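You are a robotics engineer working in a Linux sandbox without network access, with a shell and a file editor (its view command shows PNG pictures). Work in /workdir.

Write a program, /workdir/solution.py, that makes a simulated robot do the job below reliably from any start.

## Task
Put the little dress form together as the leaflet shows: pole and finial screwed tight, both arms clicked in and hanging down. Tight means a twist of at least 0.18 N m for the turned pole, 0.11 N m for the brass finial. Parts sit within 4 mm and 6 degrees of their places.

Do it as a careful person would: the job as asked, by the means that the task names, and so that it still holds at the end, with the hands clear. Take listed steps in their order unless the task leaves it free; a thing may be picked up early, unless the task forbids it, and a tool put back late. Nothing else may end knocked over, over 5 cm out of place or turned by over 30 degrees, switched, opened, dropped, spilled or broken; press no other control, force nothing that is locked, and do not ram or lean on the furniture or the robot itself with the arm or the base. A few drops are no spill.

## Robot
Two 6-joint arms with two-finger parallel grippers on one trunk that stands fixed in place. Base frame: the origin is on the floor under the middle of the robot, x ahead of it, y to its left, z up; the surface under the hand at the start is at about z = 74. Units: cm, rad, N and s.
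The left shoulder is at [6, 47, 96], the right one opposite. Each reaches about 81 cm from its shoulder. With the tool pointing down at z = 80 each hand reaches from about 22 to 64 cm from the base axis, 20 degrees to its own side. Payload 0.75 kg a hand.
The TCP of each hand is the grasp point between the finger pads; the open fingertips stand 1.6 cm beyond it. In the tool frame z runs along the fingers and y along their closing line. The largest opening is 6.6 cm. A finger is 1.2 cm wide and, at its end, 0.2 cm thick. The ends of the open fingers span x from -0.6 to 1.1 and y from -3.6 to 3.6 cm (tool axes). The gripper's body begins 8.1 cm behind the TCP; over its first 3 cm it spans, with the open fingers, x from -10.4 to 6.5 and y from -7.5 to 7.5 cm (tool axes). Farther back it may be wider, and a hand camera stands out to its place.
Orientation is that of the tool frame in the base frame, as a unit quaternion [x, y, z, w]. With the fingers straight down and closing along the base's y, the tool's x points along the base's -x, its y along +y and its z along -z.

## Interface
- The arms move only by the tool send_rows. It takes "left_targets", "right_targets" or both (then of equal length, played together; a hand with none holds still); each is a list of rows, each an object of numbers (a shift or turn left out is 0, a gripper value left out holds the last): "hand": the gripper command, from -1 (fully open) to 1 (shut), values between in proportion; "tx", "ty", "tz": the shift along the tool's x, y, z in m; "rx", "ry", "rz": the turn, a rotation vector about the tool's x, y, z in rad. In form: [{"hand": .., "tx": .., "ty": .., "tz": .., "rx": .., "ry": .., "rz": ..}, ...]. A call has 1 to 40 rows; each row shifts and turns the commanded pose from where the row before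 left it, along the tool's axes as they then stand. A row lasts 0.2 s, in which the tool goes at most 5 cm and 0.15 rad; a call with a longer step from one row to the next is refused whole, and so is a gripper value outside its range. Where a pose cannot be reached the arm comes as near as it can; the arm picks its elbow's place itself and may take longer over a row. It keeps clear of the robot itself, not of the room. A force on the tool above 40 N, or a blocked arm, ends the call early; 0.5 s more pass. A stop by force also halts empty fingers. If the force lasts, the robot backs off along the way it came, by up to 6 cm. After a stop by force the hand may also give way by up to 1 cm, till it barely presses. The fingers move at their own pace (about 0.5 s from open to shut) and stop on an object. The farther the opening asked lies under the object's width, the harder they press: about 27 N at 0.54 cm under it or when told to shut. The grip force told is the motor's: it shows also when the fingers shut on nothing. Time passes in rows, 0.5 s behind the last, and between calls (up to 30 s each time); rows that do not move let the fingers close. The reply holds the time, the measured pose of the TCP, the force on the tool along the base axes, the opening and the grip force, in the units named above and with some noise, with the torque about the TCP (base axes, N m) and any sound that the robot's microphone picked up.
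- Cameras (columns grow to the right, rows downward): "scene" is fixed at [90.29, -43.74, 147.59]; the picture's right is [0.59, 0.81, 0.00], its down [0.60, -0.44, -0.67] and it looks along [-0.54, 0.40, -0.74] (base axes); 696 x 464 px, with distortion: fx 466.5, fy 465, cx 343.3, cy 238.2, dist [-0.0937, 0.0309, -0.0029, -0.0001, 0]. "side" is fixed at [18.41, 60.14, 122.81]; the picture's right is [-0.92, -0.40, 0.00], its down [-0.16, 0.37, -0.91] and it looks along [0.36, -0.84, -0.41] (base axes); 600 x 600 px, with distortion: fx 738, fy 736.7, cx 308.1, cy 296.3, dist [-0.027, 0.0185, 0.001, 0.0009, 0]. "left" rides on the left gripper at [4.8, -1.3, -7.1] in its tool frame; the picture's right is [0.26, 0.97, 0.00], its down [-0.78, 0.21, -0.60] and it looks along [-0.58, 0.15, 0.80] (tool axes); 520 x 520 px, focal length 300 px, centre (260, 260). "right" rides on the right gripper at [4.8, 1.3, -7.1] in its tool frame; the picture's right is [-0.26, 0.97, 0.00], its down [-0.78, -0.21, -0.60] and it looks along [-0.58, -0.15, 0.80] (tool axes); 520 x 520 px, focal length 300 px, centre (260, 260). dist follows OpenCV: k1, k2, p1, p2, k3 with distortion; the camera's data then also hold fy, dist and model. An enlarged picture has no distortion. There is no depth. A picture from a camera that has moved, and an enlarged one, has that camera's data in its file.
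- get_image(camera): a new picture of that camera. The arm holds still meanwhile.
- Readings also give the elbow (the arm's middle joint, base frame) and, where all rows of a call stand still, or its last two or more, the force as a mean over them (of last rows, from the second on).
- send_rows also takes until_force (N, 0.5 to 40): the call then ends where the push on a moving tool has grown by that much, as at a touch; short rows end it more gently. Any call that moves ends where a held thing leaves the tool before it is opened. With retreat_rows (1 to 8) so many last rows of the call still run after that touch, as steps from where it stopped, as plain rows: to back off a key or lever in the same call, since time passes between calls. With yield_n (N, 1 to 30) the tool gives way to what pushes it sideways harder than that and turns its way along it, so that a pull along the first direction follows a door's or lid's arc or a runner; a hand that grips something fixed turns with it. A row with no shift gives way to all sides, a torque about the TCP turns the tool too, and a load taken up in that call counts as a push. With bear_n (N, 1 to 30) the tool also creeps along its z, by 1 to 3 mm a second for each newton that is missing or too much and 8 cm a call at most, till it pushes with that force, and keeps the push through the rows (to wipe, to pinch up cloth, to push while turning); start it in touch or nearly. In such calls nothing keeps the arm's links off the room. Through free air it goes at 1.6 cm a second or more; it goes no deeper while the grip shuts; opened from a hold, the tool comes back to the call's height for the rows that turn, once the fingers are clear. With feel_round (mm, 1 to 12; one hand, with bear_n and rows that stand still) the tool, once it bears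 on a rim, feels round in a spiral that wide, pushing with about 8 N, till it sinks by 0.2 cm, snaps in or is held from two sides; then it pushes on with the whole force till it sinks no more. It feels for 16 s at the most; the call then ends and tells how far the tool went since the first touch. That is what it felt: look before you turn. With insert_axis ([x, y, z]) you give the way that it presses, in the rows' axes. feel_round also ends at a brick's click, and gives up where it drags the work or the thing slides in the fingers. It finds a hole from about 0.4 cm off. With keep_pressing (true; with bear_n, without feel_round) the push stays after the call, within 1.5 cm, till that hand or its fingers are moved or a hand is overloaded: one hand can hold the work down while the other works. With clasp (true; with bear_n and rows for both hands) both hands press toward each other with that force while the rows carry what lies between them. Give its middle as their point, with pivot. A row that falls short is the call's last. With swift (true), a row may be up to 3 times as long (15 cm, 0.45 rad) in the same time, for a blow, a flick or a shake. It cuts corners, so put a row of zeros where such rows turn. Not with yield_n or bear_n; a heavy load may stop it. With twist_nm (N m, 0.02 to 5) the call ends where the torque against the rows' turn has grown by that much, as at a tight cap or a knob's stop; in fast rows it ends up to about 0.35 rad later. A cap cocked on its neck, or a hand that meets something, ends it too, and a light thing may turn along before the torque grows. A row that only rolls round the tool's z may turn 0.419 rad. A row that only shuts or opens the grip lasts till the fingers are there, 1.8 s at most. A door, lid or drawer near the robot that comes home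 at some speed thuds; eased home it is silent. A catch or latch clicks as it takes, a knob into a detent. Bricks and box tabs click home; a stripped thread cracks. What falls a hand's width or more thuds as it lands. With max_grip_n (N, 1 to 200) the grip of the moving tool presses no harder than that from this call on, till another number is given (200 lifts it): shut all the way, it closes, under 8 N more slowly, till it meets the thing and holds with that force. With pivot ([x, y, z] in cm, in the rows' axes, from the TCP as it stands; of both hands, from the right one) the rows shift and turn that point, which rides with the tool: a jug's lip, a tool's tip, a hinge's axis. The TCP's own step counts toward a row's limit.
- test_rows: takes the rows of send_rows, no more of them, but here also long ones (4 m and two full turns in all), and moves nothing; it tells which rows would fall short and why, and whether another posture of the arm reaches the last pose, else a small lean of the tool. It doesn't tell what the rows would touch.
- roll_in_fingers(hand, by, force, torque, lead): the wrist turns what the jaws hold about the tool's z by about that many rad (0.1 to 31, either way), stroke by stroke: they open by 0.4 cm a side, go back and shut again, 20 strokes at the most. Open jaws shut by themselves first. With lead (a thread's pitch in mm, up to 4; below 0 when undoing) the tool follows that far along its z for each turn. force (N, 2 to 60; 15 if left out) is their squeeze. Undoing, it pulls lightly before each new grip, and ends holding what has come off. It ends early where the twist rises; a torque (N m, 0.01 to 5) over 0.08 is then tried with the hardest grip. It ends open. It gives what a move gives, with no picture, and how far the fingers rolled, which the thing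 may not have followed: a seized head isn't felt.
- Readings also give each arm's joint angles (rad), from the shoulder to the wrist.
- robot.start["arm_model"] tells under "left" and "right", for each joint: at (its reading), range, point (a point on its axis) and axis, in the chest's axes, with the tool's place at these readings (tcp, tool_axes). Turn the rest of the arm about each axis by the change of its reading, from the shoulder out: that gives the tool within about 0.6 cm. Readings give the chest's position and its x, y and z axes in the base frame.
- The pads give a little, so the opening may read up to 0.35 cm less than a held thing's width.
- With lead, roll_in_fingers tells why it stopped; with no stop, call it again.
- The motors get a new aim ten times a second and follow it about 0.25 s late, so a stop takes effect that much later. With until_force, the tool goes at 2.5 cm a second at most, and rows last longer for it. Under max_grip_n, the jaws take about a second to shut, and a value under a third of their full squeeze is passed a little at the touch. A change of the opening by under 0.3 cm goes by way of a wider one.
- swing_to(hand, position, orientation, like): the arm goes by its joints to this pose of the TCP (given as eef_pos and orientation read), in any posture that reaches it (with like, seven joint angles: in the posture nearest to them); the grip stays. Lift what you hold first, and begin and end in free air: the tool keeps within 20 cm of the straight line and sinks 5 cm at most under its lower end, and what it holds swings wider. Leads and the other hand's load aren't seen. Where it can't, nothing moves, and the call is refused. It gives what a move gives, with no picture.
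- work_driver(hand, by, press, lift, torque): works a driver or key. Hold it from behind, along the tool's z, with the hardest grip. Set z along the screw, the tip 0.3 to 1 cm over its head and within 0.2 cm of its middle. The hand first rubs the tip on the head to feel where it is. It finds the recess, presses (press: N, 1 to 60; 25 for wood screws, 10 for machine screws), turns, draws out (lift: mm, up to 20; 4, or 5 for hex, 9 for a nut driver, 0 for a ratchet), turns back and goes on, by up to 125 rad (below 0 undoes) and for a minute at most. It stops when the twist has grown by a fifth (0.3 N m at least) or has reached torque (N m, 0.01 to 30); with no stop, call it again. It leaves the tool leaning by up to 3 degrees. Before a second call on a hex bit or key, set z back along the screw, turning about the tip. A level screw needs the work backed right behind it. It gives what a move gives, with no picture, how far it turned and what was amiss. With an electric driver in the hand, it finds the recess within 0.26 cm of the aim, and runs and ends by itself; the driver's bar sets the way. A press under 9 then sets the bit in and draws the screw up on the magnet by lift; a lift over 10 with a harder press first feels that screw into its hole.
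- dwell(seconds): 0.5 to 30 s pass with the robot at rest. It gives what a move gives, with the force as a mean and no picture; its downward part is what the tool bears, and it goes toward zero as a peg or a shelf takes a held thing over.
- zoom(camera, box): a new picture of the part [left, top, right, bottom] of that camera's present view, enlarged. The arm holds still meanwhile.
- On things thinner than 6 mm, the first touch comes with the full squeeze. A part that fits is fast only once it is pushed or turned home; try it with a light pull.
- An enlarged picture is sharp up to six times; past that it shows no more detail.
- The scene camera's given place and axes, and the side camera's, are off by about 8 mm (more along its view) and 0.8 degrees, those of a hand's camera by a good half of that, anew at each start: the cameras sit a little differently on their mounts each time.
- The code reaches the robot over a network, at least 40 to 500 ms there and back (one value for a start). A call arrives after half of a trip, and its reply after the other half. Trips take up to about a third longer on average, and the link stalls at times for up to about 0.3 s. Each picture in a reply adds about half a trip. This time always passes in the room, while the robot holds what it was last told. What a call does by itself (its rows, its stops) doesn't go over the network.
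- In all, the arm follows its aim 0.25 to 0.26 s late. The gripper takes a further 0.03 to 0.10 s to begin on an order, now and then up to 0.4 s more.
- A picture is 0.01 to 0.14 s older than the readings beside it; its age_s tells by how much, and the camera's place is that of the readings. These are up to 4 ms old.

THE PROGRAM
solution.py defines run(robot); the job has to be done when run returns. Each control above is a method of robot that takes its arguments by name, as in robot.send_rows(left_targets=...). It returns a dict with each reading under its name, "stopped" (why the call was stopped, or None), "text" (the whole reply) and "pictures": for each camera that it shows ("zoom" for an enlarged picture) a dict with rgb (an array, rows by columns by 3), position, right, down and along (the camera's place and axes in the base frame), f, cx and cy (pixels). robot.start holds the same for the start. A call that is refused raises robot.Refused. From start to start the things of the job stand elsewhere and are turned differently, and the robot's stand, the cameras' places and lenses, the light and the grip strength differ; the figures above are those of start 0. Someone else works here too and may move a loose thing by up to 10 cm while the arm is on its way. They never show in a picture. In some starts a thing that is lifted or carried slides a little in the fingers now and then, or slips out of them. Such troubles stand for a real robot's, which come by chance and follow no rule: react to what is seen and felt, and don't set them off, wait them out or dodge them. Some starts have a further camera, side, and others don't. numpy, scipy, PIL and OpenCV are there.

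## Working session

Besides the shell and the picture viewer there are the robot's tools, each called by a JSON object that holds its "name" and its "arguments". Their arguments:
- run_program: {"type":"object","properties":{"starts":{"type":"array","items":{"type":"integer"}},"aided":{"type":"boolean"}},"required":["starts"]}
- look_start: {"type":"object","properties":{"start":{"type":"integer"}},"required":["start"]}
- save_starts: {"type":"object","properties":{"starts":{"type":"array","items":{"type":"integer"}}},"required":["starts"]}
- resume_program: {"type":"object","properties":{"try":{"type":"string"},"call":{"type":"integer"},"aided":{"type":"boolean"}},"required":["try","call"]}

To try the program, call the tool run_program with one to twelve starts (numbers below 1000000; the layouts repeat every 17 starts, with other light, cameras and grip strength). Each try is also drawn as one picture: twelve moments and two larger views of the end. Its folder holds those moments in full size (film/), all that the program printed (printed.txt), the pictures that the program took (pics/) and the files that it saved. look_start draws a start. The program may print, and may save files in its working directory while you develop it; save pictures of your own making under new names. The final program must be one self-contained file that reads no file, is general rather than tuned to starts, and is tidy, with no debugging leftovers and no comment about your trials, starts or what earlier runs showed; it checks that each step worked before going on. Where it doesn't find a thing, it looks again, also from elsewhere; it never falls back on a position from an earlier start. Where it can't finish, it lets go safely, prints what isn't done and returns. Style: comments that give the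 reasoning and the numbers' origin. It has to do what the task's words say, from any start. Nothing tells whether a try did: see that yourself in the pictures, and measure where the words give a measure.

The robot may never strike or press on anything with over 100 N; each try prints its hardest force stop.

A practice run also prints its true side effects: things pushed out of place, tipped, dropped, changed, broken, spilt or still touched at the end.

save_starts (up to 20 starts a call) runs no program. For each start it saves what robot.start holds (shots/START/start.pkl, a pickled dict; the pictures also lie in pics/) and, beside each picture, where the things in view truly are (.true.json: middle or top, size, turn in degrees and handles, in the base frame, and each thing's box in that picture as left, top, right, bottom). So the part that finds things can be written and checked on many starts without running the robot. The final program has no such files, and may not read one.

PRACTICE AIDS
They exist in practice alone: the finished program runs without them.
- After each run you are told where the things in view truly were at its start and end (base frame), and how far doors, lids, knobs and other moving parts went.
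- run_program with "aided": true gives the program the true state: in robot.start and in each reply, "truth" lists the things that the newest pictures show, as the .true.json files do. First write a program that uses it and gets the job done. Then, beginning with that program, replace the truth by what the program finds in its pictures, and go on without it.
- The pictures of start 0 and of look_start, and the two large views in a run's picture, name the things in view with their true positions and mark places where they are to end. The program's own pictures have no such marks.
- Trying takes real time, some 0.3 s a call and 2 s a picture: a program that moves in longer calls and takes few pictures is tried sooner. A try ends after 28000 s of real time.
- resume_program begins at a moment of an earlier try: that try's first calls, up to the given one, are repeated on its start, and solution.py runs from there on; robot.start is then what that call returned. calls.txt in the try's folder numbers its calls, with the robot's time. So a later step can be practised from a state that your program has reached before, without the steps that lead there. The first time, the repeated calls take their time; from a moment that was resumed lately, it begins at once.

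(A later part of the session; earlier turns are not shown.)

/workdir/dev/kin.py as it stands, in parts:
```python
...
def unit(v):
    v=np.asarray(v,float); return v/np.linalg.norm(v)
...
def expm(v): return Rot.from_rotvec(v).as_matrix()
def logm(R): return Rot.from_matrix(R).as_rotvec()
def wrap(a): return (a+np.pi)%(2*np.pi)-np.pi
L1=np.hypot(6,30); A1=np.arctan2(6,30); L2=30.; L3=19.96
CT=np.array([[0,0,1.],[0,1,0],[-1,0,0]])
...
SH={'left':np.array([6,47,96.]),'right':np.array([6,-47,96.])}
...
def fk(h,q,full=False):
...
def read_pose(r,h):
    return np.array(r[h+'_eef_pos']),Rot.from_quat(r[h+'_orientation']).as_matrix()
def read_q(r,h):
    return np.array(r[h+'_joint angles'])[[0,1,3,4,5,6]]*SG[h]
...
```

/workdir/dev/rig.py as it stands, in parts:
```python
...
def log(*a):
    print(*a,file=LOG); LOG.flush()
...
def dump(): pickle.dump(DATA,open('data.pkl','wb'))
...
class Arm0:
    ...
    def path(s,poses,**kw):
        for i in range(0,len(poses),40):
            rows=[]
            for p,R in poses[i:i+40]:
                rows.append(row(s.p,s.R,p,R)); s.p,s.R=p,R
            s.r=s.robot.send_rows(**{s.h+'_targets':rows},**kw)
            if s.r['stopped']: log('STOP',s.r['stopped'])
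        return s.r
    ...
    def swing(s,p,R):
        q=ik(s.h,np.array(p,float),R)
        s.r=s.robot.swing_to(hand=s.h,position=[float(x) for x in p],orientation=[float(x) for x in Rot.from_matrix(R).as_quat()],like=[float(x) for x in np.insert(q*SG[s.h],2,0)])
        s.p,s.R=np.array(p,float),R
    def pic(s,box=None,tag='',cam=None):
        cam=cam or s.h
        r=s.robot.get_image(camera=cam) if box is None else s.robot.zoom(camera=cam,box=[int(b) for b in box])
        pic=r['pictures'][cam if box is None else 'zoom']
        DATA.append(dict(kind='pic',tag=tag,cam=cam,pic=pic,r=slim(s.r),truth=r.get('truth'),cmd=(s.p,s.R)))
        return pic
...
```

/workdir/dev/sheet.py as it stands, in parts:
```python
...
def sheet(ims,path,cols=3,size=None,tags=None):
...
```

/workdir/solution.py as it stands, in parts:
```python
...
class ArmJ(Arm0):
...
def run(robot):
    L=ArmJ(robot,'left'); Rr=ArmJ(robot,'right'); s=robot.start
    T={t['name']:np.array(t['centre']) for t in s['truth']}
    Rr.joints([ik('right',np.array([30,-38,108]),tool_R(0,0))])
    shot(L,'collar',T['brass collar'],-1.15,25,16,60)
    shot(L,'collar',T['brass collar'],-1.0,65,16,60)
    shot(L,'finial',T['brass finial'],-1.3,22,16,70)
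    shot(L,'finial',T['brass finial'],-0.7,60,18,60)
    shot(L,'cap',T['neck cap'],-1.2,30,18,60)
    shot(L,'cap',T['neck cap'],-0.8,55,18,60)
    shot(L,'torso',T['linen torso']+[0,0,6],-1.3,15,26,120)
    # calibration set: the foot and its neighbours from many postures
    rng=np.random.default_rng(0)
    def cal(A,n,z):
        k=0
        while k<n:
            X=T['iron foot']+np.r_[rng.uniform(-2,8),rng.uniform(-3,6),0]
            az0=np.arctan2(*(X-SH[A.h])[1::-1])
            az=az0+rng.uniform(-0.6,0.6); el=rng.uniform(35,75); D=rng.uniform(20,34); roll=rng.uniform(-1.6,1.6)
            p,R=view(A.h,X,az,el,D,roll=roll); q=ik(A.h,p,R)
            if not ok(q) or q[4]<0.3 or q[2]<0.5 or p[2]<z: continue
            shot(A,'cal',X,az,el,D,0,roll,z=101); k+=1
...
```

View /tmp/m0.png

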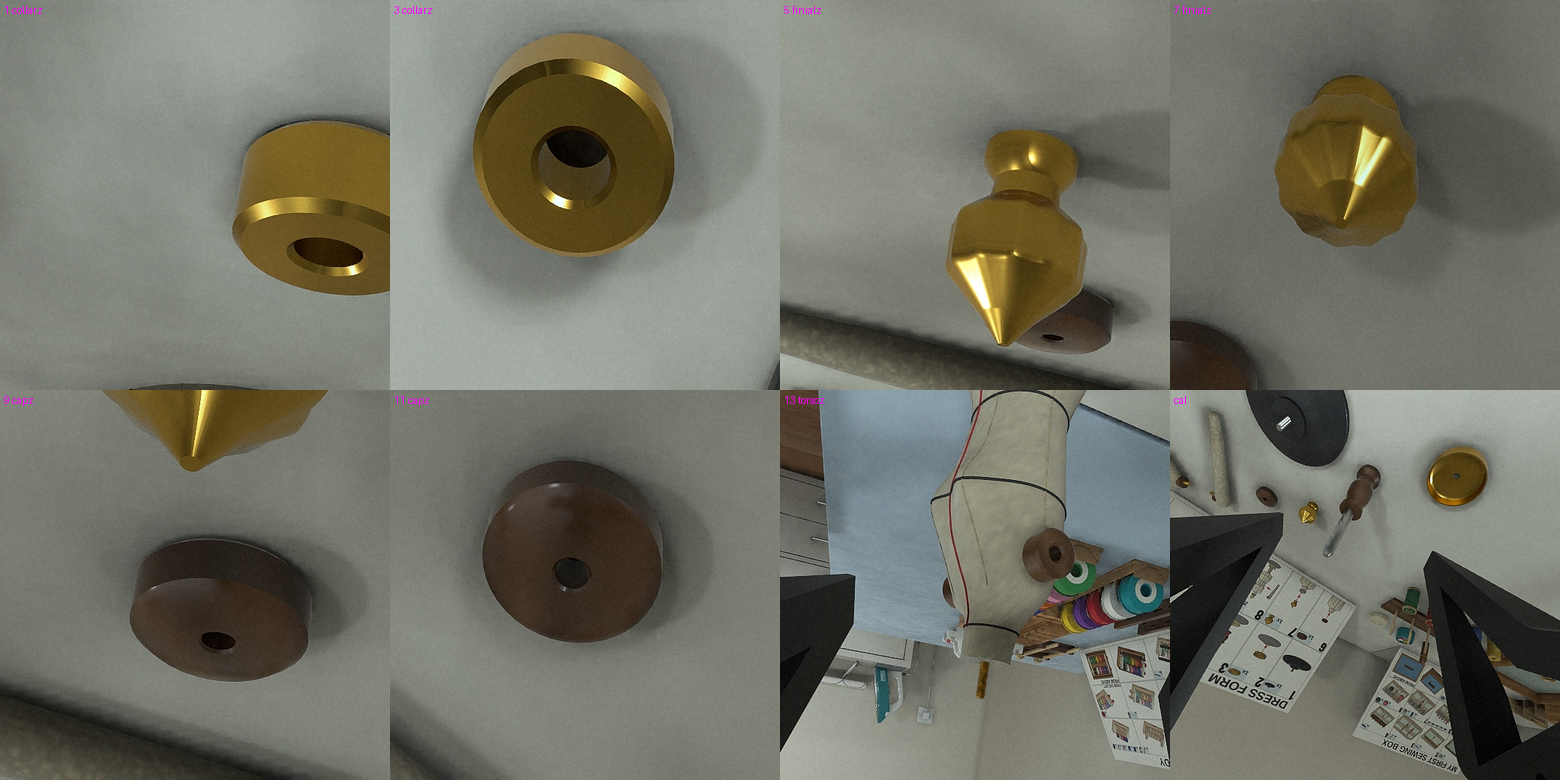

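```bash
cd /workdir; python3 -c "import matplotlib; print(matplotlib.__version__)"; cat > dev/t_fric.py <<'EOF'
import sys; sys.path.insert(0,'dev')
import kin
from kin import *
from scipy.optimize import least_squares
D=[d for d in pickle.load(open('runs/005_start12/data.pkl','rb')) if d['kind']=='move']
def res(x):
    kin.L1,kin.A1,kin.L2,kin.L3=x; o=[]
    for d in D:
        h=d['h'];q=read_q(d['r'],h);p,R,J,e,w=fk(h,q,True)
        o+=[p-d['r'][h+'_eef_pos'],e-d['r'][h+'_elbow']]
    return np.concatenate(o)
s=least_squares(res,[L1,A1,L2,L3]);print(s.x.round(4).tolist(),res(s.x).reshape(-1,6).std(0),res(s.x).reshape(-1,6).mean(0))
def qest(r,h):
    q=read_q(r,h);p0,R0=read_pose(r,h);e0=np.array(r[h+'_elbow'])
    def f(x):
        p,R,J,e,w=fk(h,x,True)
        return np.r_[(p-p0)/0.015,(e-e0)/0.015,logm(R@R0.T)/0.0007,(x-q)/0.0007]
    s=least_squares(f,q);return s.x,s.cost
prev={}
for h in ('left','right'):
  rows=[]
  for d in D:
    if d['h']!=h: continue
    q,c=qest(d['r'],h)
    if h in prev:
        rows.append(np.r_[q,q-prev[h],d['q']-q,c])
    prev[h]=q
  A=np.array(rows); print(h,'cost',A[:,-1].mean())
  for k in range(5):
    B=A[-75+15*k+1:len(A)-75+15*k+15]
    p,R,J,e,w=fk(h,B[:,:6].mean(0),True)
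    print(' q',B[:,:6].mean(0).round(2),'r',np.hypot(*(w-SH[h])[:2]).round(1))
    for j in range(6):
        up=B[B[:,6+j]>0.004,12+j]*1e3;dn=B[B[:,6+j]<-0.004,12+j]*1e3
        print('   ',j,'up',np.sort(up).round(0),'dn',np.sort(dn).round(0)) if h=='left' else print('   ',j,up.mean().round(1),dn.mean().round(1),end=';')
EOF
python3 dev/t_fric.py
```

```text
[30.5872, 0.1959, 30.0038, 19.9752] [0.024 0.026 0.034 0.036 0.033 0.037] [-0.001  0.    -0.001  0.001 -0.001  0.   ]
left cost 9.253367192905197
 q [-0.38 -0.14  1.7  -0.01  1.61  0.01] r 31.6
    0 up [-3. -2. -2. -1.] dn [-12. -11. -11. -11.  -9.  -9.]
    1 up [ 5.  6.  6.  7. 12.] dn [-13. -12. -10.  -8.  -7.  -7.]
    2 up [-1.  1.  2.  3.  3.  3.  6.] dn [-16. -14. -13. -12. -10.  -9.]
    3 up [10. 10. 10. 12. 14. 14.] dn [4. 4. 5. 8.]
    4 up [7. 8. 8. 9. 9.] dn [1. 1. 2. 3. 3. 5.]
    5 up [-4. -2. -2. -1. -0. -0.] dn [-18. -17. -13. -12. -10.]
 q [-0.46  0.51  1.22 -0.    1.42  0.01] r 49.4
    0 up [5. 5. 5. 5. 6. 6. 6.] dn [-8. -7. -7. -6. -4. -4.]
    1 up [2. 2. 3. 5.] dn [-23.  -5.]
    2 up [ 5.  6. 11. 14. 14.] dn [-10.  -8.  -6.  -5.  -3.   3.]
    3 up [ 8. 10. 11. 12. 12. 12. 13.] dn [6. 7. 7. 8. 9.]
    4 up [3. 4. 4. 4. 5. 7.] dn [-8. -7. -6. -5. -4. -2.]
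    5 up [-4.  0.  2.  3.] dn [-15. -13. -12.  -9.]
 q [-0.72  0.46  1.    0.01  1.68 -0.01] r 48.5
    0 up [4. 6. 6. 7. 7.] dn [-9. -8. -7. -7. -6.]
    1 up [3. 3. 3. 4. 8.] dn [-27. -23. -19.]
    2 up [ 4.  5.  6. 10. 11. 11. 13.] dn [-12.  -6.  -5.  -4.  -4.  -1.  -1.]
    3 up [ 3.  3.  5.  5.  8. 10. 10.] dn [-1. -1.  0.  1.  3.  3.]
    4 up [-2.  1.  1.  2.  2.  2.  4.  5.] dn [-8. -6. -3. -1. -1. -0.]
    5 up [2. 2. 3. 4. 4. 5.] dn [-12. -11.  -8.  -6.  -4.]
 q [-0.58  0.39  1.95 -0.   -0.67  0.  ] r 38.5
    0 up [ 5.  6.  7.  9. 10.] dn [-7. -6. -5. -5. -5. -4. -4.]
    1 up [1. 2. 4.] dn [-24. -22. -22. -21. -21.]
    2 up [ 6. 10. 10. 10.] dn [-6. -6. -6. -5. -5.]
    3 up [-9. -6. -5. -3.  2.  4.] dn [-10. -10.  -8.  -7.  -5.  -2.]
    4 up [-5. -2. -0. -0.  3.  3.] dn [-9. -7. -6. -6. -5. -4.]
    5 up [ 6.  9.  9. 14. 14. 16. 16. 16.] dn [-3.  3.  7. 13.]
 q [-0.58 -0.26  2.39 -0.03  0.02  0.02] r 23.5
    0 up [ 2.  8.  9. 10. 11.] dn [-7. -6. -2. -2.]
    1 up [5. 6. 6. 7. 9.] dn [-11. -11. -10.  -8.]
    2 up [-0.  1.  1.  3.  6.] dn [-17. -14. -13. -12.  -9.]
    3 up [-95. -53. -27.  37.  38.  47.  79.] dn [-56. -26.  41.  65.  80.  93.  95.]
    4 up [ 4.  5. 10. 12. 12. 12.] dn [-3.  4.  5.  5. 15.]
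    5 up [-98. -90. -74. -61. -35.  26.  60.] dn [-73. -47.  54.  97.]
right cost 9.159758439486945
 q [ 0.39 -0.15  1.67  0.02  1.63 -0.01] r 31.2
    0 17.9 6.2;    1 4.3 -10.5;    2 6.0 -5.9;    3 -12.6 -18.4;    4 2.7 -4.3;    5 14.5 7.8; q [ 0.46  0.51  1.22  0.02  1.42 -0.  ] r 49.4
    0 8.3 -3.1;    1 0.0 -25.9;    2 12.3 3.2;    3 -11.3 -15.1;    4 -3.4 -8.2;    5 7.5 -0.8; q [ 0.74  0.45  0.98 -0.    1.7  -0.  ] r 48.2
    0 8.6 -2.5;    1 0.7 -23.4;    2 13.9 3.2;    3 -5.0 -9.7;    4 -3.8 -7.0;    5 6.6 -3.0; q [ 0.58  0.38  1.93  0.01 -0.66  0.01] r 38.9
    0 4.8 -6.8;    1 5.3 -17.9;    2 8.4 -7.7;    3 -1.2 -1.4;    4 -8.5 -10.0;    5 -9.2 -11.2; q [ 0.57 -0.25  2.37  0.15  0.03 -0.14] r 23.8
    0 6.0 -5.6;    1 7.7 -6.8;    2 6.6 -12.0;    3 -178.0 -108.9;    4 1.8 -6.8;    5 129.3 162.4;Traceback (most recent call last):
  File "<string>", line 1, in <module>
    import matplotlib; print(matplotlib.__version__)
    ^^^^^^^^^^^^^^^^^
ModuleNotFoundError: No module named 'matplotlib'
```

```bash
cd /workdir
sed -i 's/^L1=np.hypot(6,30); A1=np.arctan2(6,30); L2=30.; L3=19.96/L1=30.587; A1=0.1959; L2=30.004; L3=19.975/' dev/kin.py
cat > dev/vis0.py <<'EOF'
from kin import *
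import cv2
class View:
    def __init__(s,pic):
        s.rgb=pic['rgb']; s.p=np.array(pic['position'],float)
        u,_,vt=np.linalg.svd(np.c_[pic['right'],pic['down'],pic['along']]); s.R=u@vt
        s.f=np.array([pic['f'],pic.get('fy',pic['f'])]); s.c=np.array([pic['cx'],pic['cy']],float); s.dist=pic.get('dist')
        s.img=np.sqrt(cv2.GaussianBlur(s.rgb.astype(np.float32),(0,0),0.7)+4)
    def project(s,X):
        d=(np.asarray(X)-s.p)@s.R; x=d[...,:2]/np.maximum(d[...,2:],1e-3)
        if s.dist is not None:
            k1,k2,p1,p2,_=s.dist; a,b=x[...,0],x[...,1]; r=a*a+b*b; k=1+k1*r+k2*r*r
            x=np.stack([a*k+2*p1*a*b+p2*(r+2*a*a),b*k+p1*(r+2*b*b)+2*p2*a*b],-1)
        return x*s.f+s.c-0.5
    def sample(s,u):
        u=u.astype(np.float32)
        return cv2.remap(s.img,u[...,0],u[...,1],cv2.INTER_LINEAR,borderMode=cv2.BORDER_REPLICATE)
class Lathe:
    "profile rows: r,z,sharp[,b,c]"
    def __init__(s,prof,R=np.eye(3),t=(0,0,0)):
        s.P=np.array([list(p)+[p[0],0][len(p)-3:] for p in prof],float); s.R=np.array(R); s.t=np.array(t,float)
        P=s.P; s.z0=P[:,1].min()-0.1; s.k=50
        m=np.zeros((int((P[:,1].max()+0.1-s.z0)*s.k)+2,int(P[:,0].max()*s.k)+6),np.uint8)
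        pts=np.c_[P[:,0],P[:,1]-s.z0]*s.k; pts[P[:,0]==0,0]=-5
        cv2.fillPoly(m,[np.round(pts*16).astype(np.int32)],1,shift=4)
        s.lut=cv2.erode(m,np.ones((5,5),np.uint8))
        s.oval=np.abs(P[:,0]-P[:,3]).max()>1e-6
        s.mid=np.array([0,0,(P[:,1].min()+P[:,1].max())/2]); s.rad=np.hypot(P[:,0],P[:,1]-s.mid[2]).max()
    def at(s,k,phi,P=None):
        P=s.P if P is None else P
        i=np.clip(np.floor(k).astype(int),0,len(P)-2); w=(k-i)[...,None]
        A=P[i]*(1-w)+P[i+1]*w; D=P[i+1]-P[i]; c,n=np.cos(phi),np.sin(phi)
        X=np.stack([A[...,0]*c,A[...,4]+A[...,3]*n,A[...,1]+0*c],-1)
        Tp=np.stack([-A[...,0]*n,A[...,3]*c,0*c*A[...,0]],-1)
        Tk=np.stack([D[...,0]*c,D[...,4]+D[...,3]*n,D[...,1]+0*c],-1)
        return X,Tp,Tk
    def facing(s,k,phi,C):
        X,Tp,Tk=s.at(k,phi); n=np.cross(Tp,Tk); v=C-X
        return (n*v).sum(-1)/(np.linalg.norm(n,axis=-1)*np.linalg.norm(v,axis=-1)+1e-9)
    def edges(s,C,gap):
        C=s.R.T@(C-s.t); P=s.P; K=[];F=[];kind=[]
        for i in range(1,len(P)-1) if P[0,0]==0 else range(len(P)):
            if P[i,0]==0: continue
            n=max(8,int(2*np.pi*P[i,0]/gap)); phi=(np.arange(n)+0.5*(i%2))*2*np.pi/n
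            a=s.facing(np.full(n,(i-1e-3)%(len(P)-1)),phi,C); b=s.facing(np.full(n,(i+1e-3)%(len(P)-1)),phi,C)
            sil=a*b<0; m=sil|((P[i,2]>0)&(a>0)&(b>0))
            K.append(np.full(m.sum(),float(i)));F.append(phi[m]);kind.append(np.where(sil[m],0,P[i,2]))
        seg=np.r_[0,np.cumsum(np.hypot(*np.diff(P[:,:2],axis=0).T))]
        k=np.interp(np.arange(gap/2,seg[-1],gap),seg,np.arange(len(P)))
        phi=np.linspace(0,2*np.pi,73); v=s.facing(k[:,None]+0*phi,phi[None]+0*k[:,None],C)
        i,j=np.nonzero(v[:,:-1]*v[:,1:]<0)
        K.append(k[i]);F.append(phi[j]+(phi[1])*v[i,j]/(v[i,j]-v[i,j+1]));kind.append(np.full(len(i),-1))
        K,F,kind=map(np.concatenate,(K,F,kind))
        X,Tp,Tk=s.at(K,F); T=np.where(kind[:,None]<0,Tk,Tp)
        return X@s.R.T+s.t,T@s.R.T,K,F,kind
    def hides(s,X,C):
        X=(X-s.t)@s.R; C=s.R.T@(C-s.t); d=C-X; L=np.linalg.norm(d,axis=1); d=d/L[:,None]
        t=((s.mid-X)*d).sum(1); h=s.rad**2-(((s.mid-X)**2).sum(1)-t*t); out=np.zeros(len(X),bool)
        m=(h>0)&(t+np.sqrt(np.abs(h))>0)
        if not m.any(): return out
        h=np.sqrt(h[m]); a=np.maximum(t[m]-h,0.03); b=np.minimum(t[m]+h,L[m])
        u=a[:,None]+(b-a)[:,None]*np.linspace(0,1,60)**1.5
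        Y=X[m,None]+d[m,None]*u[...,None]; y=Y[...,1]
        if s.oval:
            Q=s.P[s.P[:,0]>0]; y=(y-np.interp(Y[...,2],Q[:,1],Q[:,4]))*np.interp(Y[...,2],Q[:,1],Q[:,0]/Q[:,3])
        r=np.minimum((np.hypot(Y[...,0],y)*s.k).round().astype(int),s.lut.shape[1]-1)
        z=np.clip(((Y[...,2]-s.z0)*s.k).round().astype(int),0,s.lut.shape[0]-1)
        out[m]=s.lut[z,r].any(1); return out
class Body:
    def __init__(s,pieces,p,R=np.eye(3)): s.pieces=pieces; s.p=np.array(p,float); s.R=np.array(R)
    def hides(s,X,C):
        X=(X-s.p)@s.R; C=(C-s.p)@s.R
        return np.any([q.hides(X,C) for q in s.pieces],0)
    def edges(s,v,others=(),px=5):
        gap=max(px*np.linalg.norm(s.p-v.p)/v.f[0],0.06); C=(v.p-s.p)@s.R
        E=[q.edges(C,gap) for q in s.pieces]
        X,T,K,F,kind=[np.concatenate([e[i] for e in E]) for i in range(5)]
        pc=np.concatenate([np.full(len(e[0]),i) for i,e in enumerate(E)])
        W=X@s.R.T+s.p; u=v.project(W); h,w=v.rgb.shape[:2]
        m=(u>3).all(1)&(u[:,0]<w-4)&(u[:,1]<h-4)&((W-v.p)@v.R[:,2]>1)
        for b in (s,*others):
            if m.any(): m[m]=~b.hides(W[m],v.p)
        T=T@s.R.T; T/=np.linalg.norm(T,axis=1,keepdims=True)+1e-9
        t=v.project(W+0.01*T)-u; t/=np.linalg.norm(t,axis=1,keepdims=True)+1e-9
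        return dict(X=X[m],u=u[m],n=t[m][:,::-1]*[1,-1],K=K[m],F=F[m],kind=kind[m],pc=pc[m])
def profiles(v,u,n,L):
    s=np.arange(-L-1,L+1.01,0.5); t=n[:,::-1]*[-1,1]
    I=np.mean([v.sample(u[:,None]+n[:,None]*s[None,:,None]+k*t[:,None]) for k in (-1.5,0,1.5)],0)
    g=np.linalg.norm(I[:,2:]-I[:,:-2],axis=2)
    return s[1:-1],g,I[:,1:-1]
def peaks(v,u,n,L):
    s,g,I=profiles(v,u,n,L)
    a,b,c=g[:,:-2],g[:,1:-1],g[:,2:]
    pk=(b>a)&(b>=c)
    pos=s[1:-1]+0.25*(a-c)/np.minimum(a-2*b+c,-1e-6)*pk
    w=np.where(pk,b*b/(b*b+0.35**2),0)*np.minimum(b/0.25,1)**2
    return pos,w
def assign(pos,w,d,sig):
    k=w*np.exp(-0.5*((pos-d[:,None])/sig)**2); S=k.sum(1)
    return (k*pos).sum(1)/(S+1e-9),S/(S+0.15)
def draw(v,bodies,scale=1,others=True):
    im=cv2.resize(v.rgb,None,fx=scale,fy=scale,interpolation=cv2.INTER_CUBIC)
    for b in bodies:
        e=b.edges(v,[o for o in bodies if o is not b] if others else ())
        for u,k in zip(e['u'],e['kind']):
            x,y=np.round((u+0.5)*scale-0.5).astype(int); im[y,x]=(0,255,0) if k<=0 else (0,255,255)
            if scale>1: im[y:y+2,x:x+2]=im[y,x]
    return im
def shift_search(v,e,R=40):
    gx=cv2.Sobel(v.img,cv2.CV_32F,1,0,scale=1/8);gy=cv2.Sobel(v.img,cv2.CV_32F,0,1,scale=1/8)
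    h,w=gx.shape[:2]; S=np.zeros((2*R+1,2*R+1),np.float32); b=np.round(np.arctan2(e['n'][:,1],e['n'][:,0])/np.pi*8).astype(int)%8
    for k in range(8):
        g=np.linalg.norm(gx*np.cos(k*np.pi/8)+gy*np.sin(k*np.pi/8),axis=2); g=(g*g/(g*g+0.25)).astype(np.float32)
        g=np.pad(cv2.GaussianBlur(g,(0,0),1.5),R+1)
        for x,y in np.round(e['u'][b==k]).astype(int): S+=g[y+1:y+2*R+2,x+1:x+2*R+2]
    y,x=np.unravel_index(S.argmax(),S.shape); return np.array([x-R,y-R]),S.max()/len(b)
def turn_camera(v,u0,u1):
    a=unit(np.r_[(u0-v.c)/v.f,1]);b=unit(np.r_[(u1-v.c)/v.f,1]); v.R=v.R@expm(np.cross(b,a))
def fit_camera(v,bodies,sigs=(8,6,4,3,2,1.5,1,1,0.8),prior=(1.0,0.07)):
    p0,R0=v.p.copy(),v.R.copy()
    for sig in sigs:
        Es=[b.edges(v,[o for o in bodies if o is not b]) for b in bodies]
        W=np.concatenate([e['X']@b.R.T+b.p for e,b in zip(Es,bodies)]);u=np.concatenate([e['u'] for e in Es]);n=np.concatenate([e['n'] for e in Es])
        pos,w=peaks(v,u,n,np.ceil(2.5*sig+1))
        for it in range(3):
            d=((v.project(W)-u)*n).sum(1); t,wt=assign(pos,w,d,sig)
            J=[]
            for k in range(6):
                dx=np.eye(6)[k]*1e-3
                J.append((((v.project(W-dx[:3]-np.cross(dx[3:],W-v.p))-u)*n).sum(1)-d)/1e-3)
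            J=np.array(J).T; Pr=np.diag(np.repeat(1/np.array(prior)**2,3)); x0=np.r_[v.p-p0,logm(v.R@R0.T)]
            H=J.T@(J*wt[:,None])/sig**2+Pr
            dx=np.linalg.solve(H,J.T@(wt*(t-d))/sig**2-Pr@x0); v.p=v.p+dx[:3]; v.R=expm(dx[3:])@v.R
    return wt.mean(),np.sqrt((wt*(t-d)**2).sum()/wt.sum()),np.linalg.inv(H)
EOF
cat > dev/shapes0.py <<'EOF'
PROF={
'iron foot':[(0,0,0),(5.5,0,0),(5.5,0.45,0),(5.2,0.65,0),(2.7,1.25,0),(1.7,1.85,0),(1.7,2.2,1),(0.3,2.2,1),(0.3,3.88,0),(0.2,4.0,0),(0,4.0,0)],
'pin dish':[(0.35,0,0),(2.8,0,0),(2.8,1.4,1),(2.65,1.4,1),(2.65,0.3,1),(0.35,0.3,1),(0.35,0,0)],
'brass collar':[(0.55,0,0),(1.4,0,0),(1.5,0.1,0),(1.5,1.25,1),(1.35,1.4,1),(0.62,1.4,1),(0.53,1.3,1),(0.55,0,0)],
'neck cap':[(0.28,0,0),(1.55,0,0),(1.55,0.7,0),(1.1,0.92,0),(0.28,1.0,1),(0.28,0,0)],
'turned pole':[(0,0,0),(1.4,0,0),(1.4,0.6,0),(0.9,1.2,0),(0.9,1.8,0),(1.15,2.7,0),(1.35,3.6,0),(1.3,4.5,0),(0.8,5.8,0),(0.8,6.1,0),(1.1,6.4,0),(1.1,6.7,1),(0.48,6.7,1),(0.48,12.2,0),(0.3,12.6,0),(0,12.6,0)],
'brass finial':[(0,0,0),(0.8,0,0),(0.8,0.3,0),(0.58,0.6,0),(0.58,0.95,0),(1.15,1.5,0),(1.2,2.2,0),(0.45,3.1,0),(0.08,3.6,0),(0,3.6,0)],
}
EOF
cat > dev/t_prof.py <<'EOF'
import sys; sys.path.insert(0,'dev')
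from vis0 import *; from shapes0 import *; from sheet import sheet
D4=pickle.load(open('runs/004_start12/data.pkl','rb'));D5=[d for d in pickle.load(open('runs/005_start12/data.pkl','rb')) if d['kind']=='pic']
T={t['name']:t for t in D4[0]['truth']}
SETS={'pin dish':[D4[1],D4[3]],'turned pole':[D4[5],D4[7]],'iron foot':[D4[9],D4[7],D4[11]],'brass collar':[D5[1],D5[3]],'brass finial':[D5[5],D5[7]],'neck cap':[D5[9],D5[11]]}
def bodies(): return {n:Body([Lathe(PROF[n])],np.r_[T[n]['centre'][:2],74]) for n in PROF}
if __name__=='__main__':
  ims=[];V={}
  for n,S in SETS.items():
    for i,d in enumerate(S):
        v=View(d['pic']);B=bodies();b=B[n];e=b.edges(v,[])
        s,sc=shift_search(v,e,170); u=e['u'].mean(0); turn_camera(v,u,u+s)
        r=fit_camera(v,[b],sigs=(14,12,10,8,6,4,3,3,2,2)); print(n,s,sc,r[:2]); ims.append(draw(v,[b],2)); V[n,i]=(v.p,v.R)
  pickle.dump(V,open('/tmp/V.pkl','wb'))
  sheet(ims,'/tmp/m0.png',cols=4,size=400)
EOF
time python3 dev/t_prof.py
```

```text
pin dish [81 20] 0.25512514 (np.float64(0.8182043535211468), np.float64(0.7430253910052355))
pin dish [-12 -36] 0.47114703 (np.float64(0.8663255396662156), np.float64(0.7139535422075014))
turned pole [82  2] 0.3833436 (np.float64(0.84570043050797), np.float64(0.946516513433642))
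turned pole [94 13] 0.37720525 (np.float64(0.8395492089881448), np.float64(1.0465021839179707))
iron foot [69 22] 0.24221489 (np.float64(0.8738748567215365), np.float64(0.42760451765257557))
iron foot [84 33] 0.30340487 (np.float64(0.7848082216350195), np.float64(0.6455959655113779))
iron foot [-24  15] 0.47234932 (np.float64(0.8656121856081227), np.float64(0.44450440486177517))
brass collar [170  15] 0.1618461 (np.float64(0.8692949116906966), np.float64(0.4933075175615261))
brass collar [-11 -68] 0.28849804 (np.float64(0.8516991037741861), np.float64(0.5500631408465458))
brass finial [57 73] 0.3808493 (np.float64(0.8426937537811978), np.float64(1.1311014960786707))
brass finial [-24 -47] 0.2878505 (np.float64(0.8275712039376769), np.float64(1.1810769912519343))
neck cap [28 45] 0.3041736 (np.float64(0.8587977322578066), np.float64(0.7684724576790183))
neck cap [-19 -30] 0.35045928 (np.float64(0.8614182064688497), np.float64(0.6516211692430477))
real	0m4.169s
user	0m3.697s
sys	0m0.565s
```

View /tmp/m0.png

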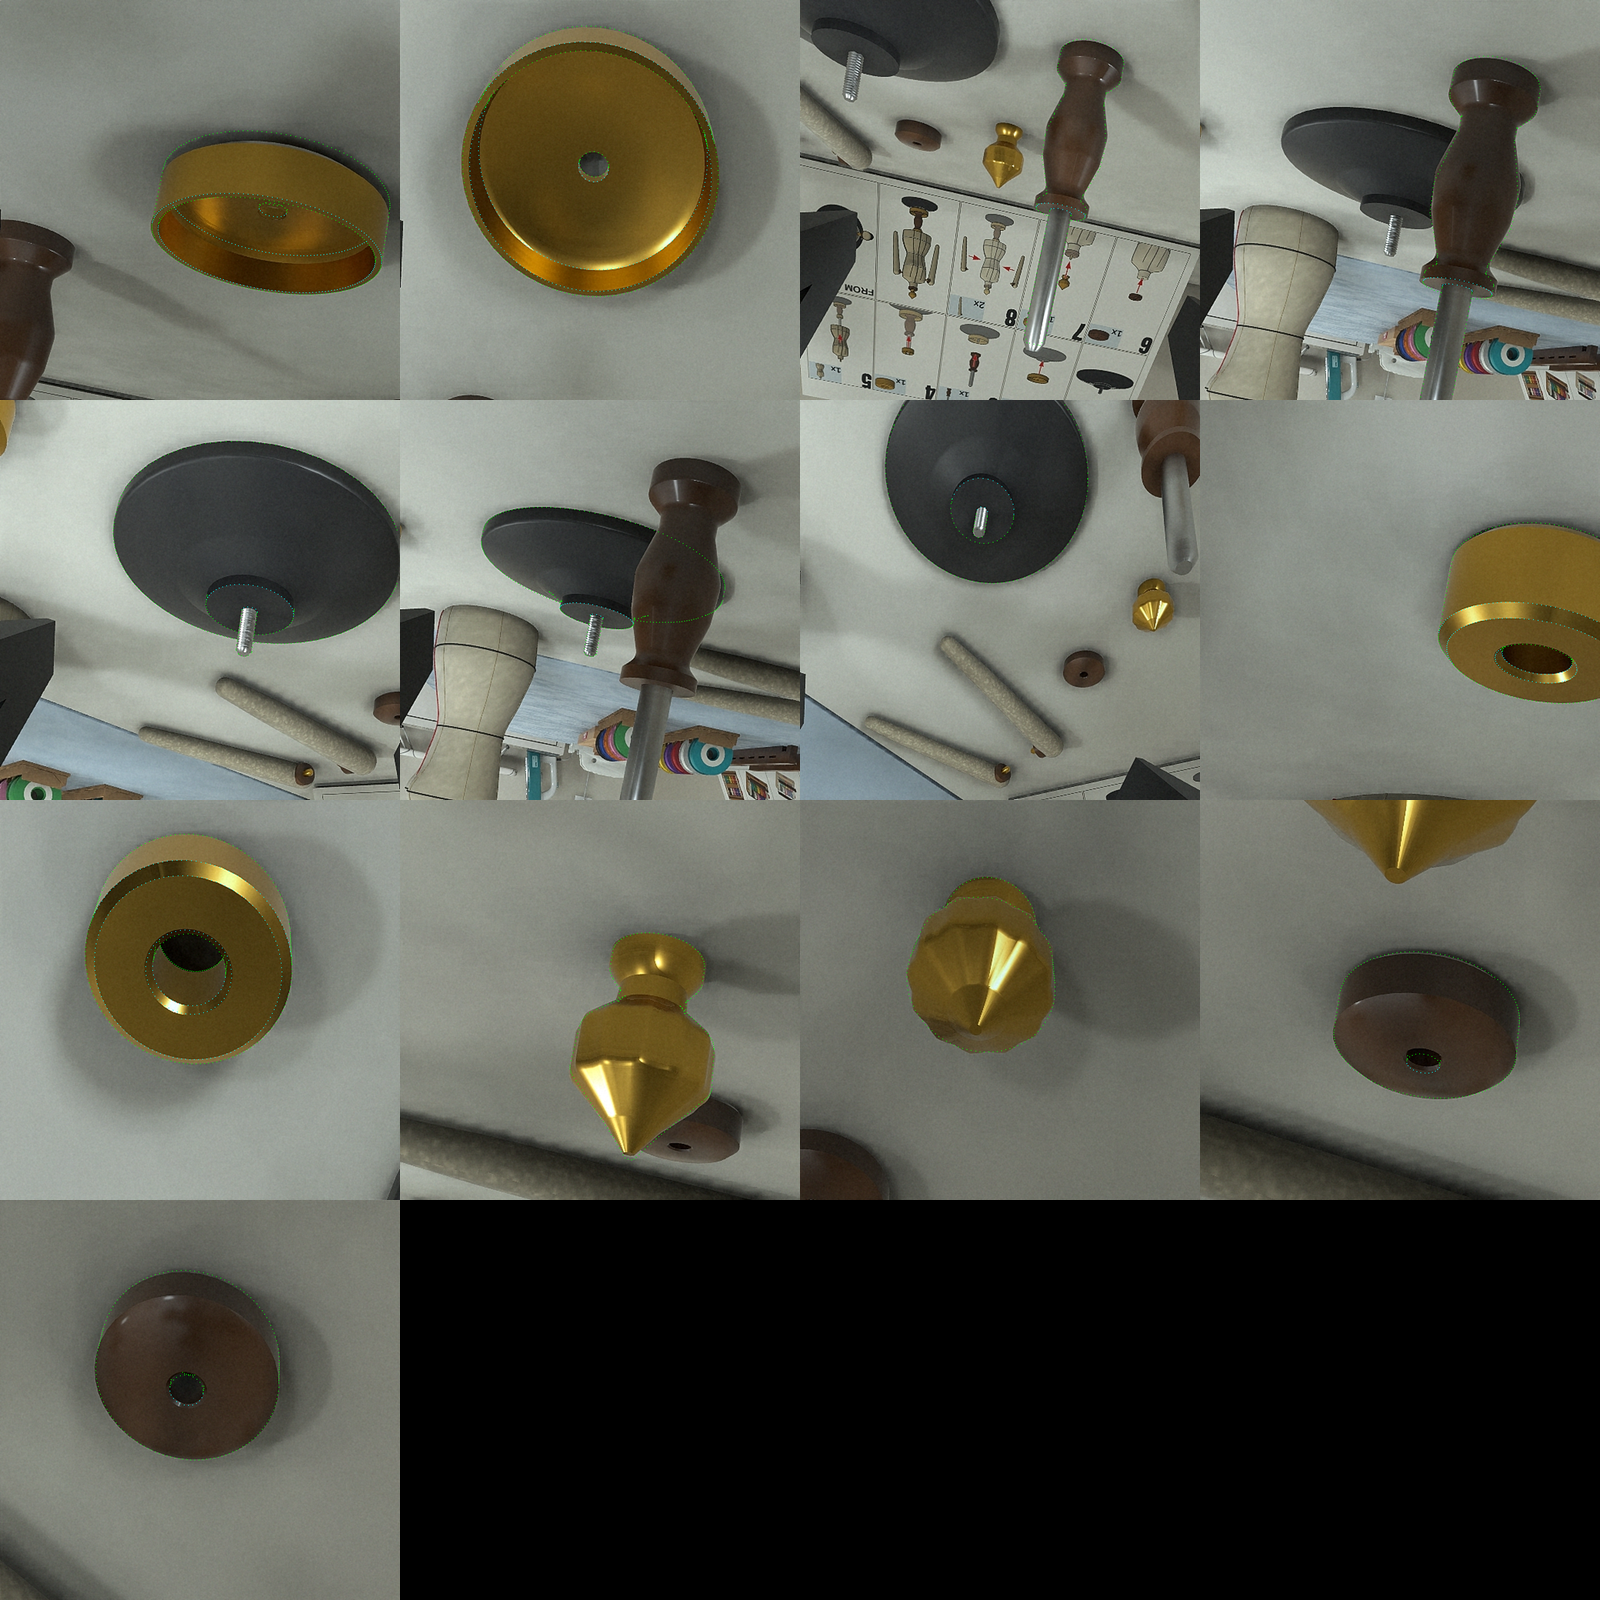

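```bash
cd /workdir; cat > dev/t_cal.py <<'EOF'
import sys; sys.path.insert(0,'dev')
from t_prof import *
out=[]
for d in D5+D4:
    if d['tag'].endswith('z'): continue
    v=View(d['pic']);p0,R0=v.p.copy(),v.R.copy();B=list(bodies().values())
    Es=[b.edges(v,[]) for b in B]; e={k:np.concatenate([x[k] for x in Es]) for k in ('u','n')}
    if len(e['u'])<60: continue
    s,sc=shift_search(v,e,45); u=e['u'].mean(0); turn_camera(v,u,u+s)
    w,rms,C=fit_camera(v,B,sigs=(8,6,5,4,3,2,1.5,1,1,0.8,0.8),prior=(2,0.1))
    h=d['cam'];q=read_q(d['r'],h);p,R=read_pose(d['r'],h)
    dR=v.R@R0.T; pt=v.p+dR@(p-p0)
    print(h[0],d['tag'][:5].ljust(5),q.round(2),'rot',np.degrees(logm(dR)).round(1),'tcp',(pt-p).round(2),'w %.2f rms %.2f sd %.2f'%(w,rms,np.degrees(np.sqrt(np.trace(C[3:,3:])))))
    out.append(dict(h=h,q=q,p0=p0,R0=R0,p=v.p,R=v.R,C=C,w=w,rms=rms,tp=p,tR=R))
pickle.dump(out,open('/tmp/cal.pkl','wb'))
EOF
time python3 dev/t_cal.py
```

```text
l colla [-0.91  0.36  2.38  0.42 -0.4  -0.22] rot [ 0.2 -1.  -6.3] tcp [-1.64 -0.69  0.26] w 0.81 rms 0.39 sd 0.16
l colla [-1.01  0.49  1.66  0.    0.89 -0.01] rot [-0.9 -2.9 -3.3] tcp [ 0.18 -0.23  0.39] w 0.61 rms 0.64 sd 0.16
l finia [-0.33  0.66  1.72 -1.34  0.7   2.04] rot [ 2.3 -2.3 -3.9] tcp [-0.68 -0.31 -0.48] w 0.77 rms 0.55 sd 0.15
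l finia [-0.62  0.65  1.28 -0.02  1.02  0.09] rot [ 1.4 -2.5 -3.5] tcp [ 0.34 -0.18  0.09] w 0.81 rms 0.52 sd 0.35
l cap   [-0.48  0.71  1.49 -0.92  0.56  1.43] rot [ 3.  -2.  -3.3] tcp [-0.35 -0.37 -0.25] w 0.73 rms 0.66 sd 0.15
l cap   [-0.66  0.85  0.99 -0.04  1.04  0.15] rot [ 1.   0.2 -2.1] tcp [ 0.57 -0.07  0.35] w 0.83 rms 0.44 sd 1.51
l cal   [-0.29  0.03  2.3   1.86 -0.77  0.22] rot [ 2.5 -0.7 -5.2] tcp [-1.3  -0.65  0.18] w 0.76 rms 0.48 sd 0.12
l cal   [-0.64  0.09  1.72 -0.03  1.01 -1.52] rot [ 2.9 -2.9 -2.6] tcp [-0.08 -0.3   0.3 ] w 0.79 rms 0.59 sd 0.14
l cal   [-0.98  0.07  1.98  0.35  0.66 -0.55] rot [ 1.7 -2.9 -3.9] tcp [-0.12 -0.79  0.82] w 0.79 rms 0.52 sd 0.15
l cal   [-0.44  0.08  2.08 -0.7   0.76  1.9 ] rot [ 2.7 -2.5 -3.4] tcp [-0.13 -0.25  0.08] w 0.77 rms 0.54 sd 0.10
l cal   [-0.83  0.69  0.82 -0.02  1.66 -0.15] rot [ 1.1 -2.7 -1.9] tcp [ 0.53 -0.13  0.34] w 0.80 rms 0.47 sd 0.21
l cal   [-0.61  0.45  1.32 -0.1   1.22  0.03] rot [ 2.5 -3.  -2.5] tcp [ 0.2  -0.17  0.32] w 0.82 rms 0.47 sd 0.14
l cal   [-0.96  0.01  2.09  0.41  0.76 -1.57] rot [ 1.6 -3.1 -3.8] tcp [-0.29 -0.69  0.64] w 0.76 rms 0.58 sd 0.13
l cal   [-1.16 -0.41  2.62 -2.14 -0.54  0.25] rot [ 3.2 -3.3 -2.5] tcp [-0.9  -0.64  0.84] w 0.78 rms 0.59 sd 0.16
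l cal   [-0.93 -0.16  2.33  0.39  0.32  1.06] rot [ 1.4 -2.6 -4.5] tcp [-0.43 -0.99  0.97] w 0.82 rms 0.39 sd 0.33
l cal   [-0.94  0.3   1.64  0.25  0.86  0.29] rot [ 1.4 -2.9 -3.5] tcp [ 0.1  -0.77  0.79] w 0.83 rms 0.38 sd 0.24
l cal   [-0.58  0.15  1.58 -0.22  1.17  2.2 ] rot [ 3.2 -2.8 -2.5] tcp [ 0.   -0.9   0.41] w 0.81 rms 0.52 sd 0.12
l cal   [-0.79  0.1   1.84  0.08  1.05 -1.37] rot [ 2.1 -3.2 -3.2] tcp [ 0.   -0.33  0.44] w 0.77 rms 0.57 sd 0.13
l cal   [-0.68  0.06  2.04 -0.29  0.56  1.9 ] rot [ 3.2 -2.7 -3.7] tcp [-0.15 -1.05  0.72] w 0.78 rms 0.53 sd 0.10
l cal   [-0.55  0.28  1.72 -0.36  0.84  1.05] rot [ 3.2 -2.8 -3.2] tcp [ 0.13 -0.52  0.36] w 0.78 rms 0.53 sd 0.09
l cal   [-0.62  0.08  1.84 -0.17  0.88  0.85] rot [ 2.7 -2.8 -3.1] tcp [ 0.26 -0.51  0.53] w 0.80 rms 0.51 sd 0.12
l cal   [-0.65  0.08  1.82 -0.02  0.84 -1.08] rot [ 2.7 -2.7 -2.9] tcp [ 0.02 -0.28  0.38] w 0.78 rms 0.59 sd 0.13
l cal   [-0.7   0.22  1.69 -0.14  1.04  1.7 ] rot [ 2.9 -2.7 -3.3] tcp [ 0.24 -0.99  0.43] w 0.79 rms 0.56 sd 0.09
l cal   [-0.63  0.6   1.12 -0.03  1.34 -0.71] rot [ 1.4 -3.6 -2.5] tcp [-0.13  0.23  0.  ] w 0.81 rms 0.49 sd 0.32
l cal   [-0.77  0.51  1.04  0.01  1.56  0.51] rot [ 1.9 -2.6 -2.2] tcp [ 0.62 -0.54  0.33] w 0.82 rms 0.47 sd 0.14
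l cal   [-0.52  0.36  1.43 -0.23  1.1  -0.3 ] rot [ 1.7 -2.5 -2.6] tcp [ 0.3   0.39 -0.17] w 0.85 rms 0.38 sd 0.76
l cal   [-0.39  0.07  2.15 -0.76  0.48  0.19] rot [ 4.2 -2.2 -3.4] tcp [-0.31 -0.39  0.34] w 0.76 rms 0.60 sd 0.14
l cal   [-0.83  0.13  1.64  0.18  1.11 -1.83] rot [ 1.4 -2.2 -2.7] tcp [ 0.34 -0.12  0.56] w 0.79 rms 0.59 sd 0.18
r cal   [ 1.04  0.55  0.96 -0.09  1.4   1.86] rot [-0.5 -0.2  3.1] tcp [-0.17 -0.12  0.98] w 0.80 rms 0.47 sd 0.44
r cal   [ 0.91  0.78  0.65  0.14  1.5  -1.78] rot [ 1.  -1.3  2.9] tcp [ 0.43 -0.05  0.88] w 0.77 rms 0.59 sd 0.16
r cal   [ 1.02  0.66  0.84 -0.03  1.47  0.8 ] rot [-1.4 -0.7  2.7] tcp [-0.04  0.15  1.15] w 0.73 rms 0.67 sd 0.22
r cal   [0.8  0.53 1.06 0.14 1.37 0.2 ] rot [ 0.  -1.7  2.7] tcp [-0.05 -0.55  0.72] w 0.71 rms 0.58 sd 0.21
r cal   [ 1.26  0.62  0.87 -0.29  1.4  -0.44] rot [-0.3 -1.1  3.1] tcp [ 0.14 -0.12  1.14] w 0.76 rms 0.65 sd 0.20
r cal   [ 1.23  0.74  0.66 -0.24  1.44 -0.76] rot [-0.5 -1.   3. ] tcp [0.29 0.12 1.2 ] w 0.76 rms 0.68 sd 0.21
r cal   [ 0.99  0.56  1.03  0.06  1.23 -1.6 ] rot [ 0.3 -1.5  3. ] tcp [0.28 0.   1.04] w 0.76 rms 0.61 sd 0.17
r cal   [ 1.24  0.61  0.91 -0.19  1.27 -0.7 ] rot [-1.  -0.5  3. ] tcp [0.57 0.36 1.49] w 0.76 rms 0.64 sd 0.23
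r cal   [ 0.98  0.56  0.96  0.15  1.38 -2.08] rot [ 0.6 -1.1  2.9] tcp [0.35 0.17 0.98] w 0.76 rms 0.63 sd 0.16
r cal   [ 1.06  0.82  0.47 -0.09  1.68 -0.28] rot [-0.1 -1.2  2.8] tcp [ 0.19 -0.18  1.  ] w 0.73 rms 0.61 sd 0.19
l dish  [-1.14  0.3   2.53  1.69  0.7  -2.72] rot [ 1.3 -0.5 -5.3] tcp [-1.1  -1.27  0.27] w 0.63 rms 0.62 sd 0.13
l dish  [-0.62  0.25  2.09 -0.    0.71 -0.02] rot [ 0.8 -0.3 -1.3] tcp [ 0.46 -0.07  0.57] w 0.56 rms 0.57 sd 0.10
l pole  [-1.32  0.28  2.42  1.62  0.93 -2.62] rot [ 1.4 -1.  -5. ] tcp [-1.19 -1.44  0.29] w 0.77 rms 0.58 sd 0.10
l pole  [-0.11  0.43  2.18  1.68 -0.92 -0.65] rot [ 1.1 -0.8 -5.3] tcp [-1.25 -0.55  0.02] w 0.78 rms 0.46 sd 0.07
l foot  [-0.76  0.18  2.32  0.93 -0.11 -0.81] rot [ 1.5 -1.7 -5.4] tcp [-1.09 -0.84  0.31] w 0.72 rms 0.56 sd 0.09
l foot  [-0.78  0.    1.88  3.02 -0.76 -3.  ] rot [ 3.9 -1.5 -3.2] tcp [-0.16 -0.12  0.32] w 0.79 rms 0.46 sd 0.17
l colla [-0.96 -0.44  2.09  3.   -0.83 -2.88] rot [ 3.6 -2.4 -2.3] tcp [ 0.06 -0.11  0.49] w 0.80 rms 0.41 sd 0.23
r torso [ 0.06 -0.14  2.45  1.23  1.03 -2.15] rot [ 0.8 -2.1  2.7] tcp [ 1.   -1.9  -1.02] w 0.48 rms 0.62 sd 0.30
r torso [ 0.37 -0.09  2.31  1.37  0.84 -1.98] rot [-0.2 -2.2  1.6] tcp [-0.33 -2.66  0.66] w 0.43 rms 0.77 sd 0.24
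r arm   [ 0.48  0.55  1.39  0.23  0.9  -0.62] rot [9.5 1.6 9. ] tcp [ 1.2  -0.16 -1.03] w 0.29 rms 0.75 sd 0.61
real	0m11.404s
user	0m10.863s
sys	0m0.744s
```

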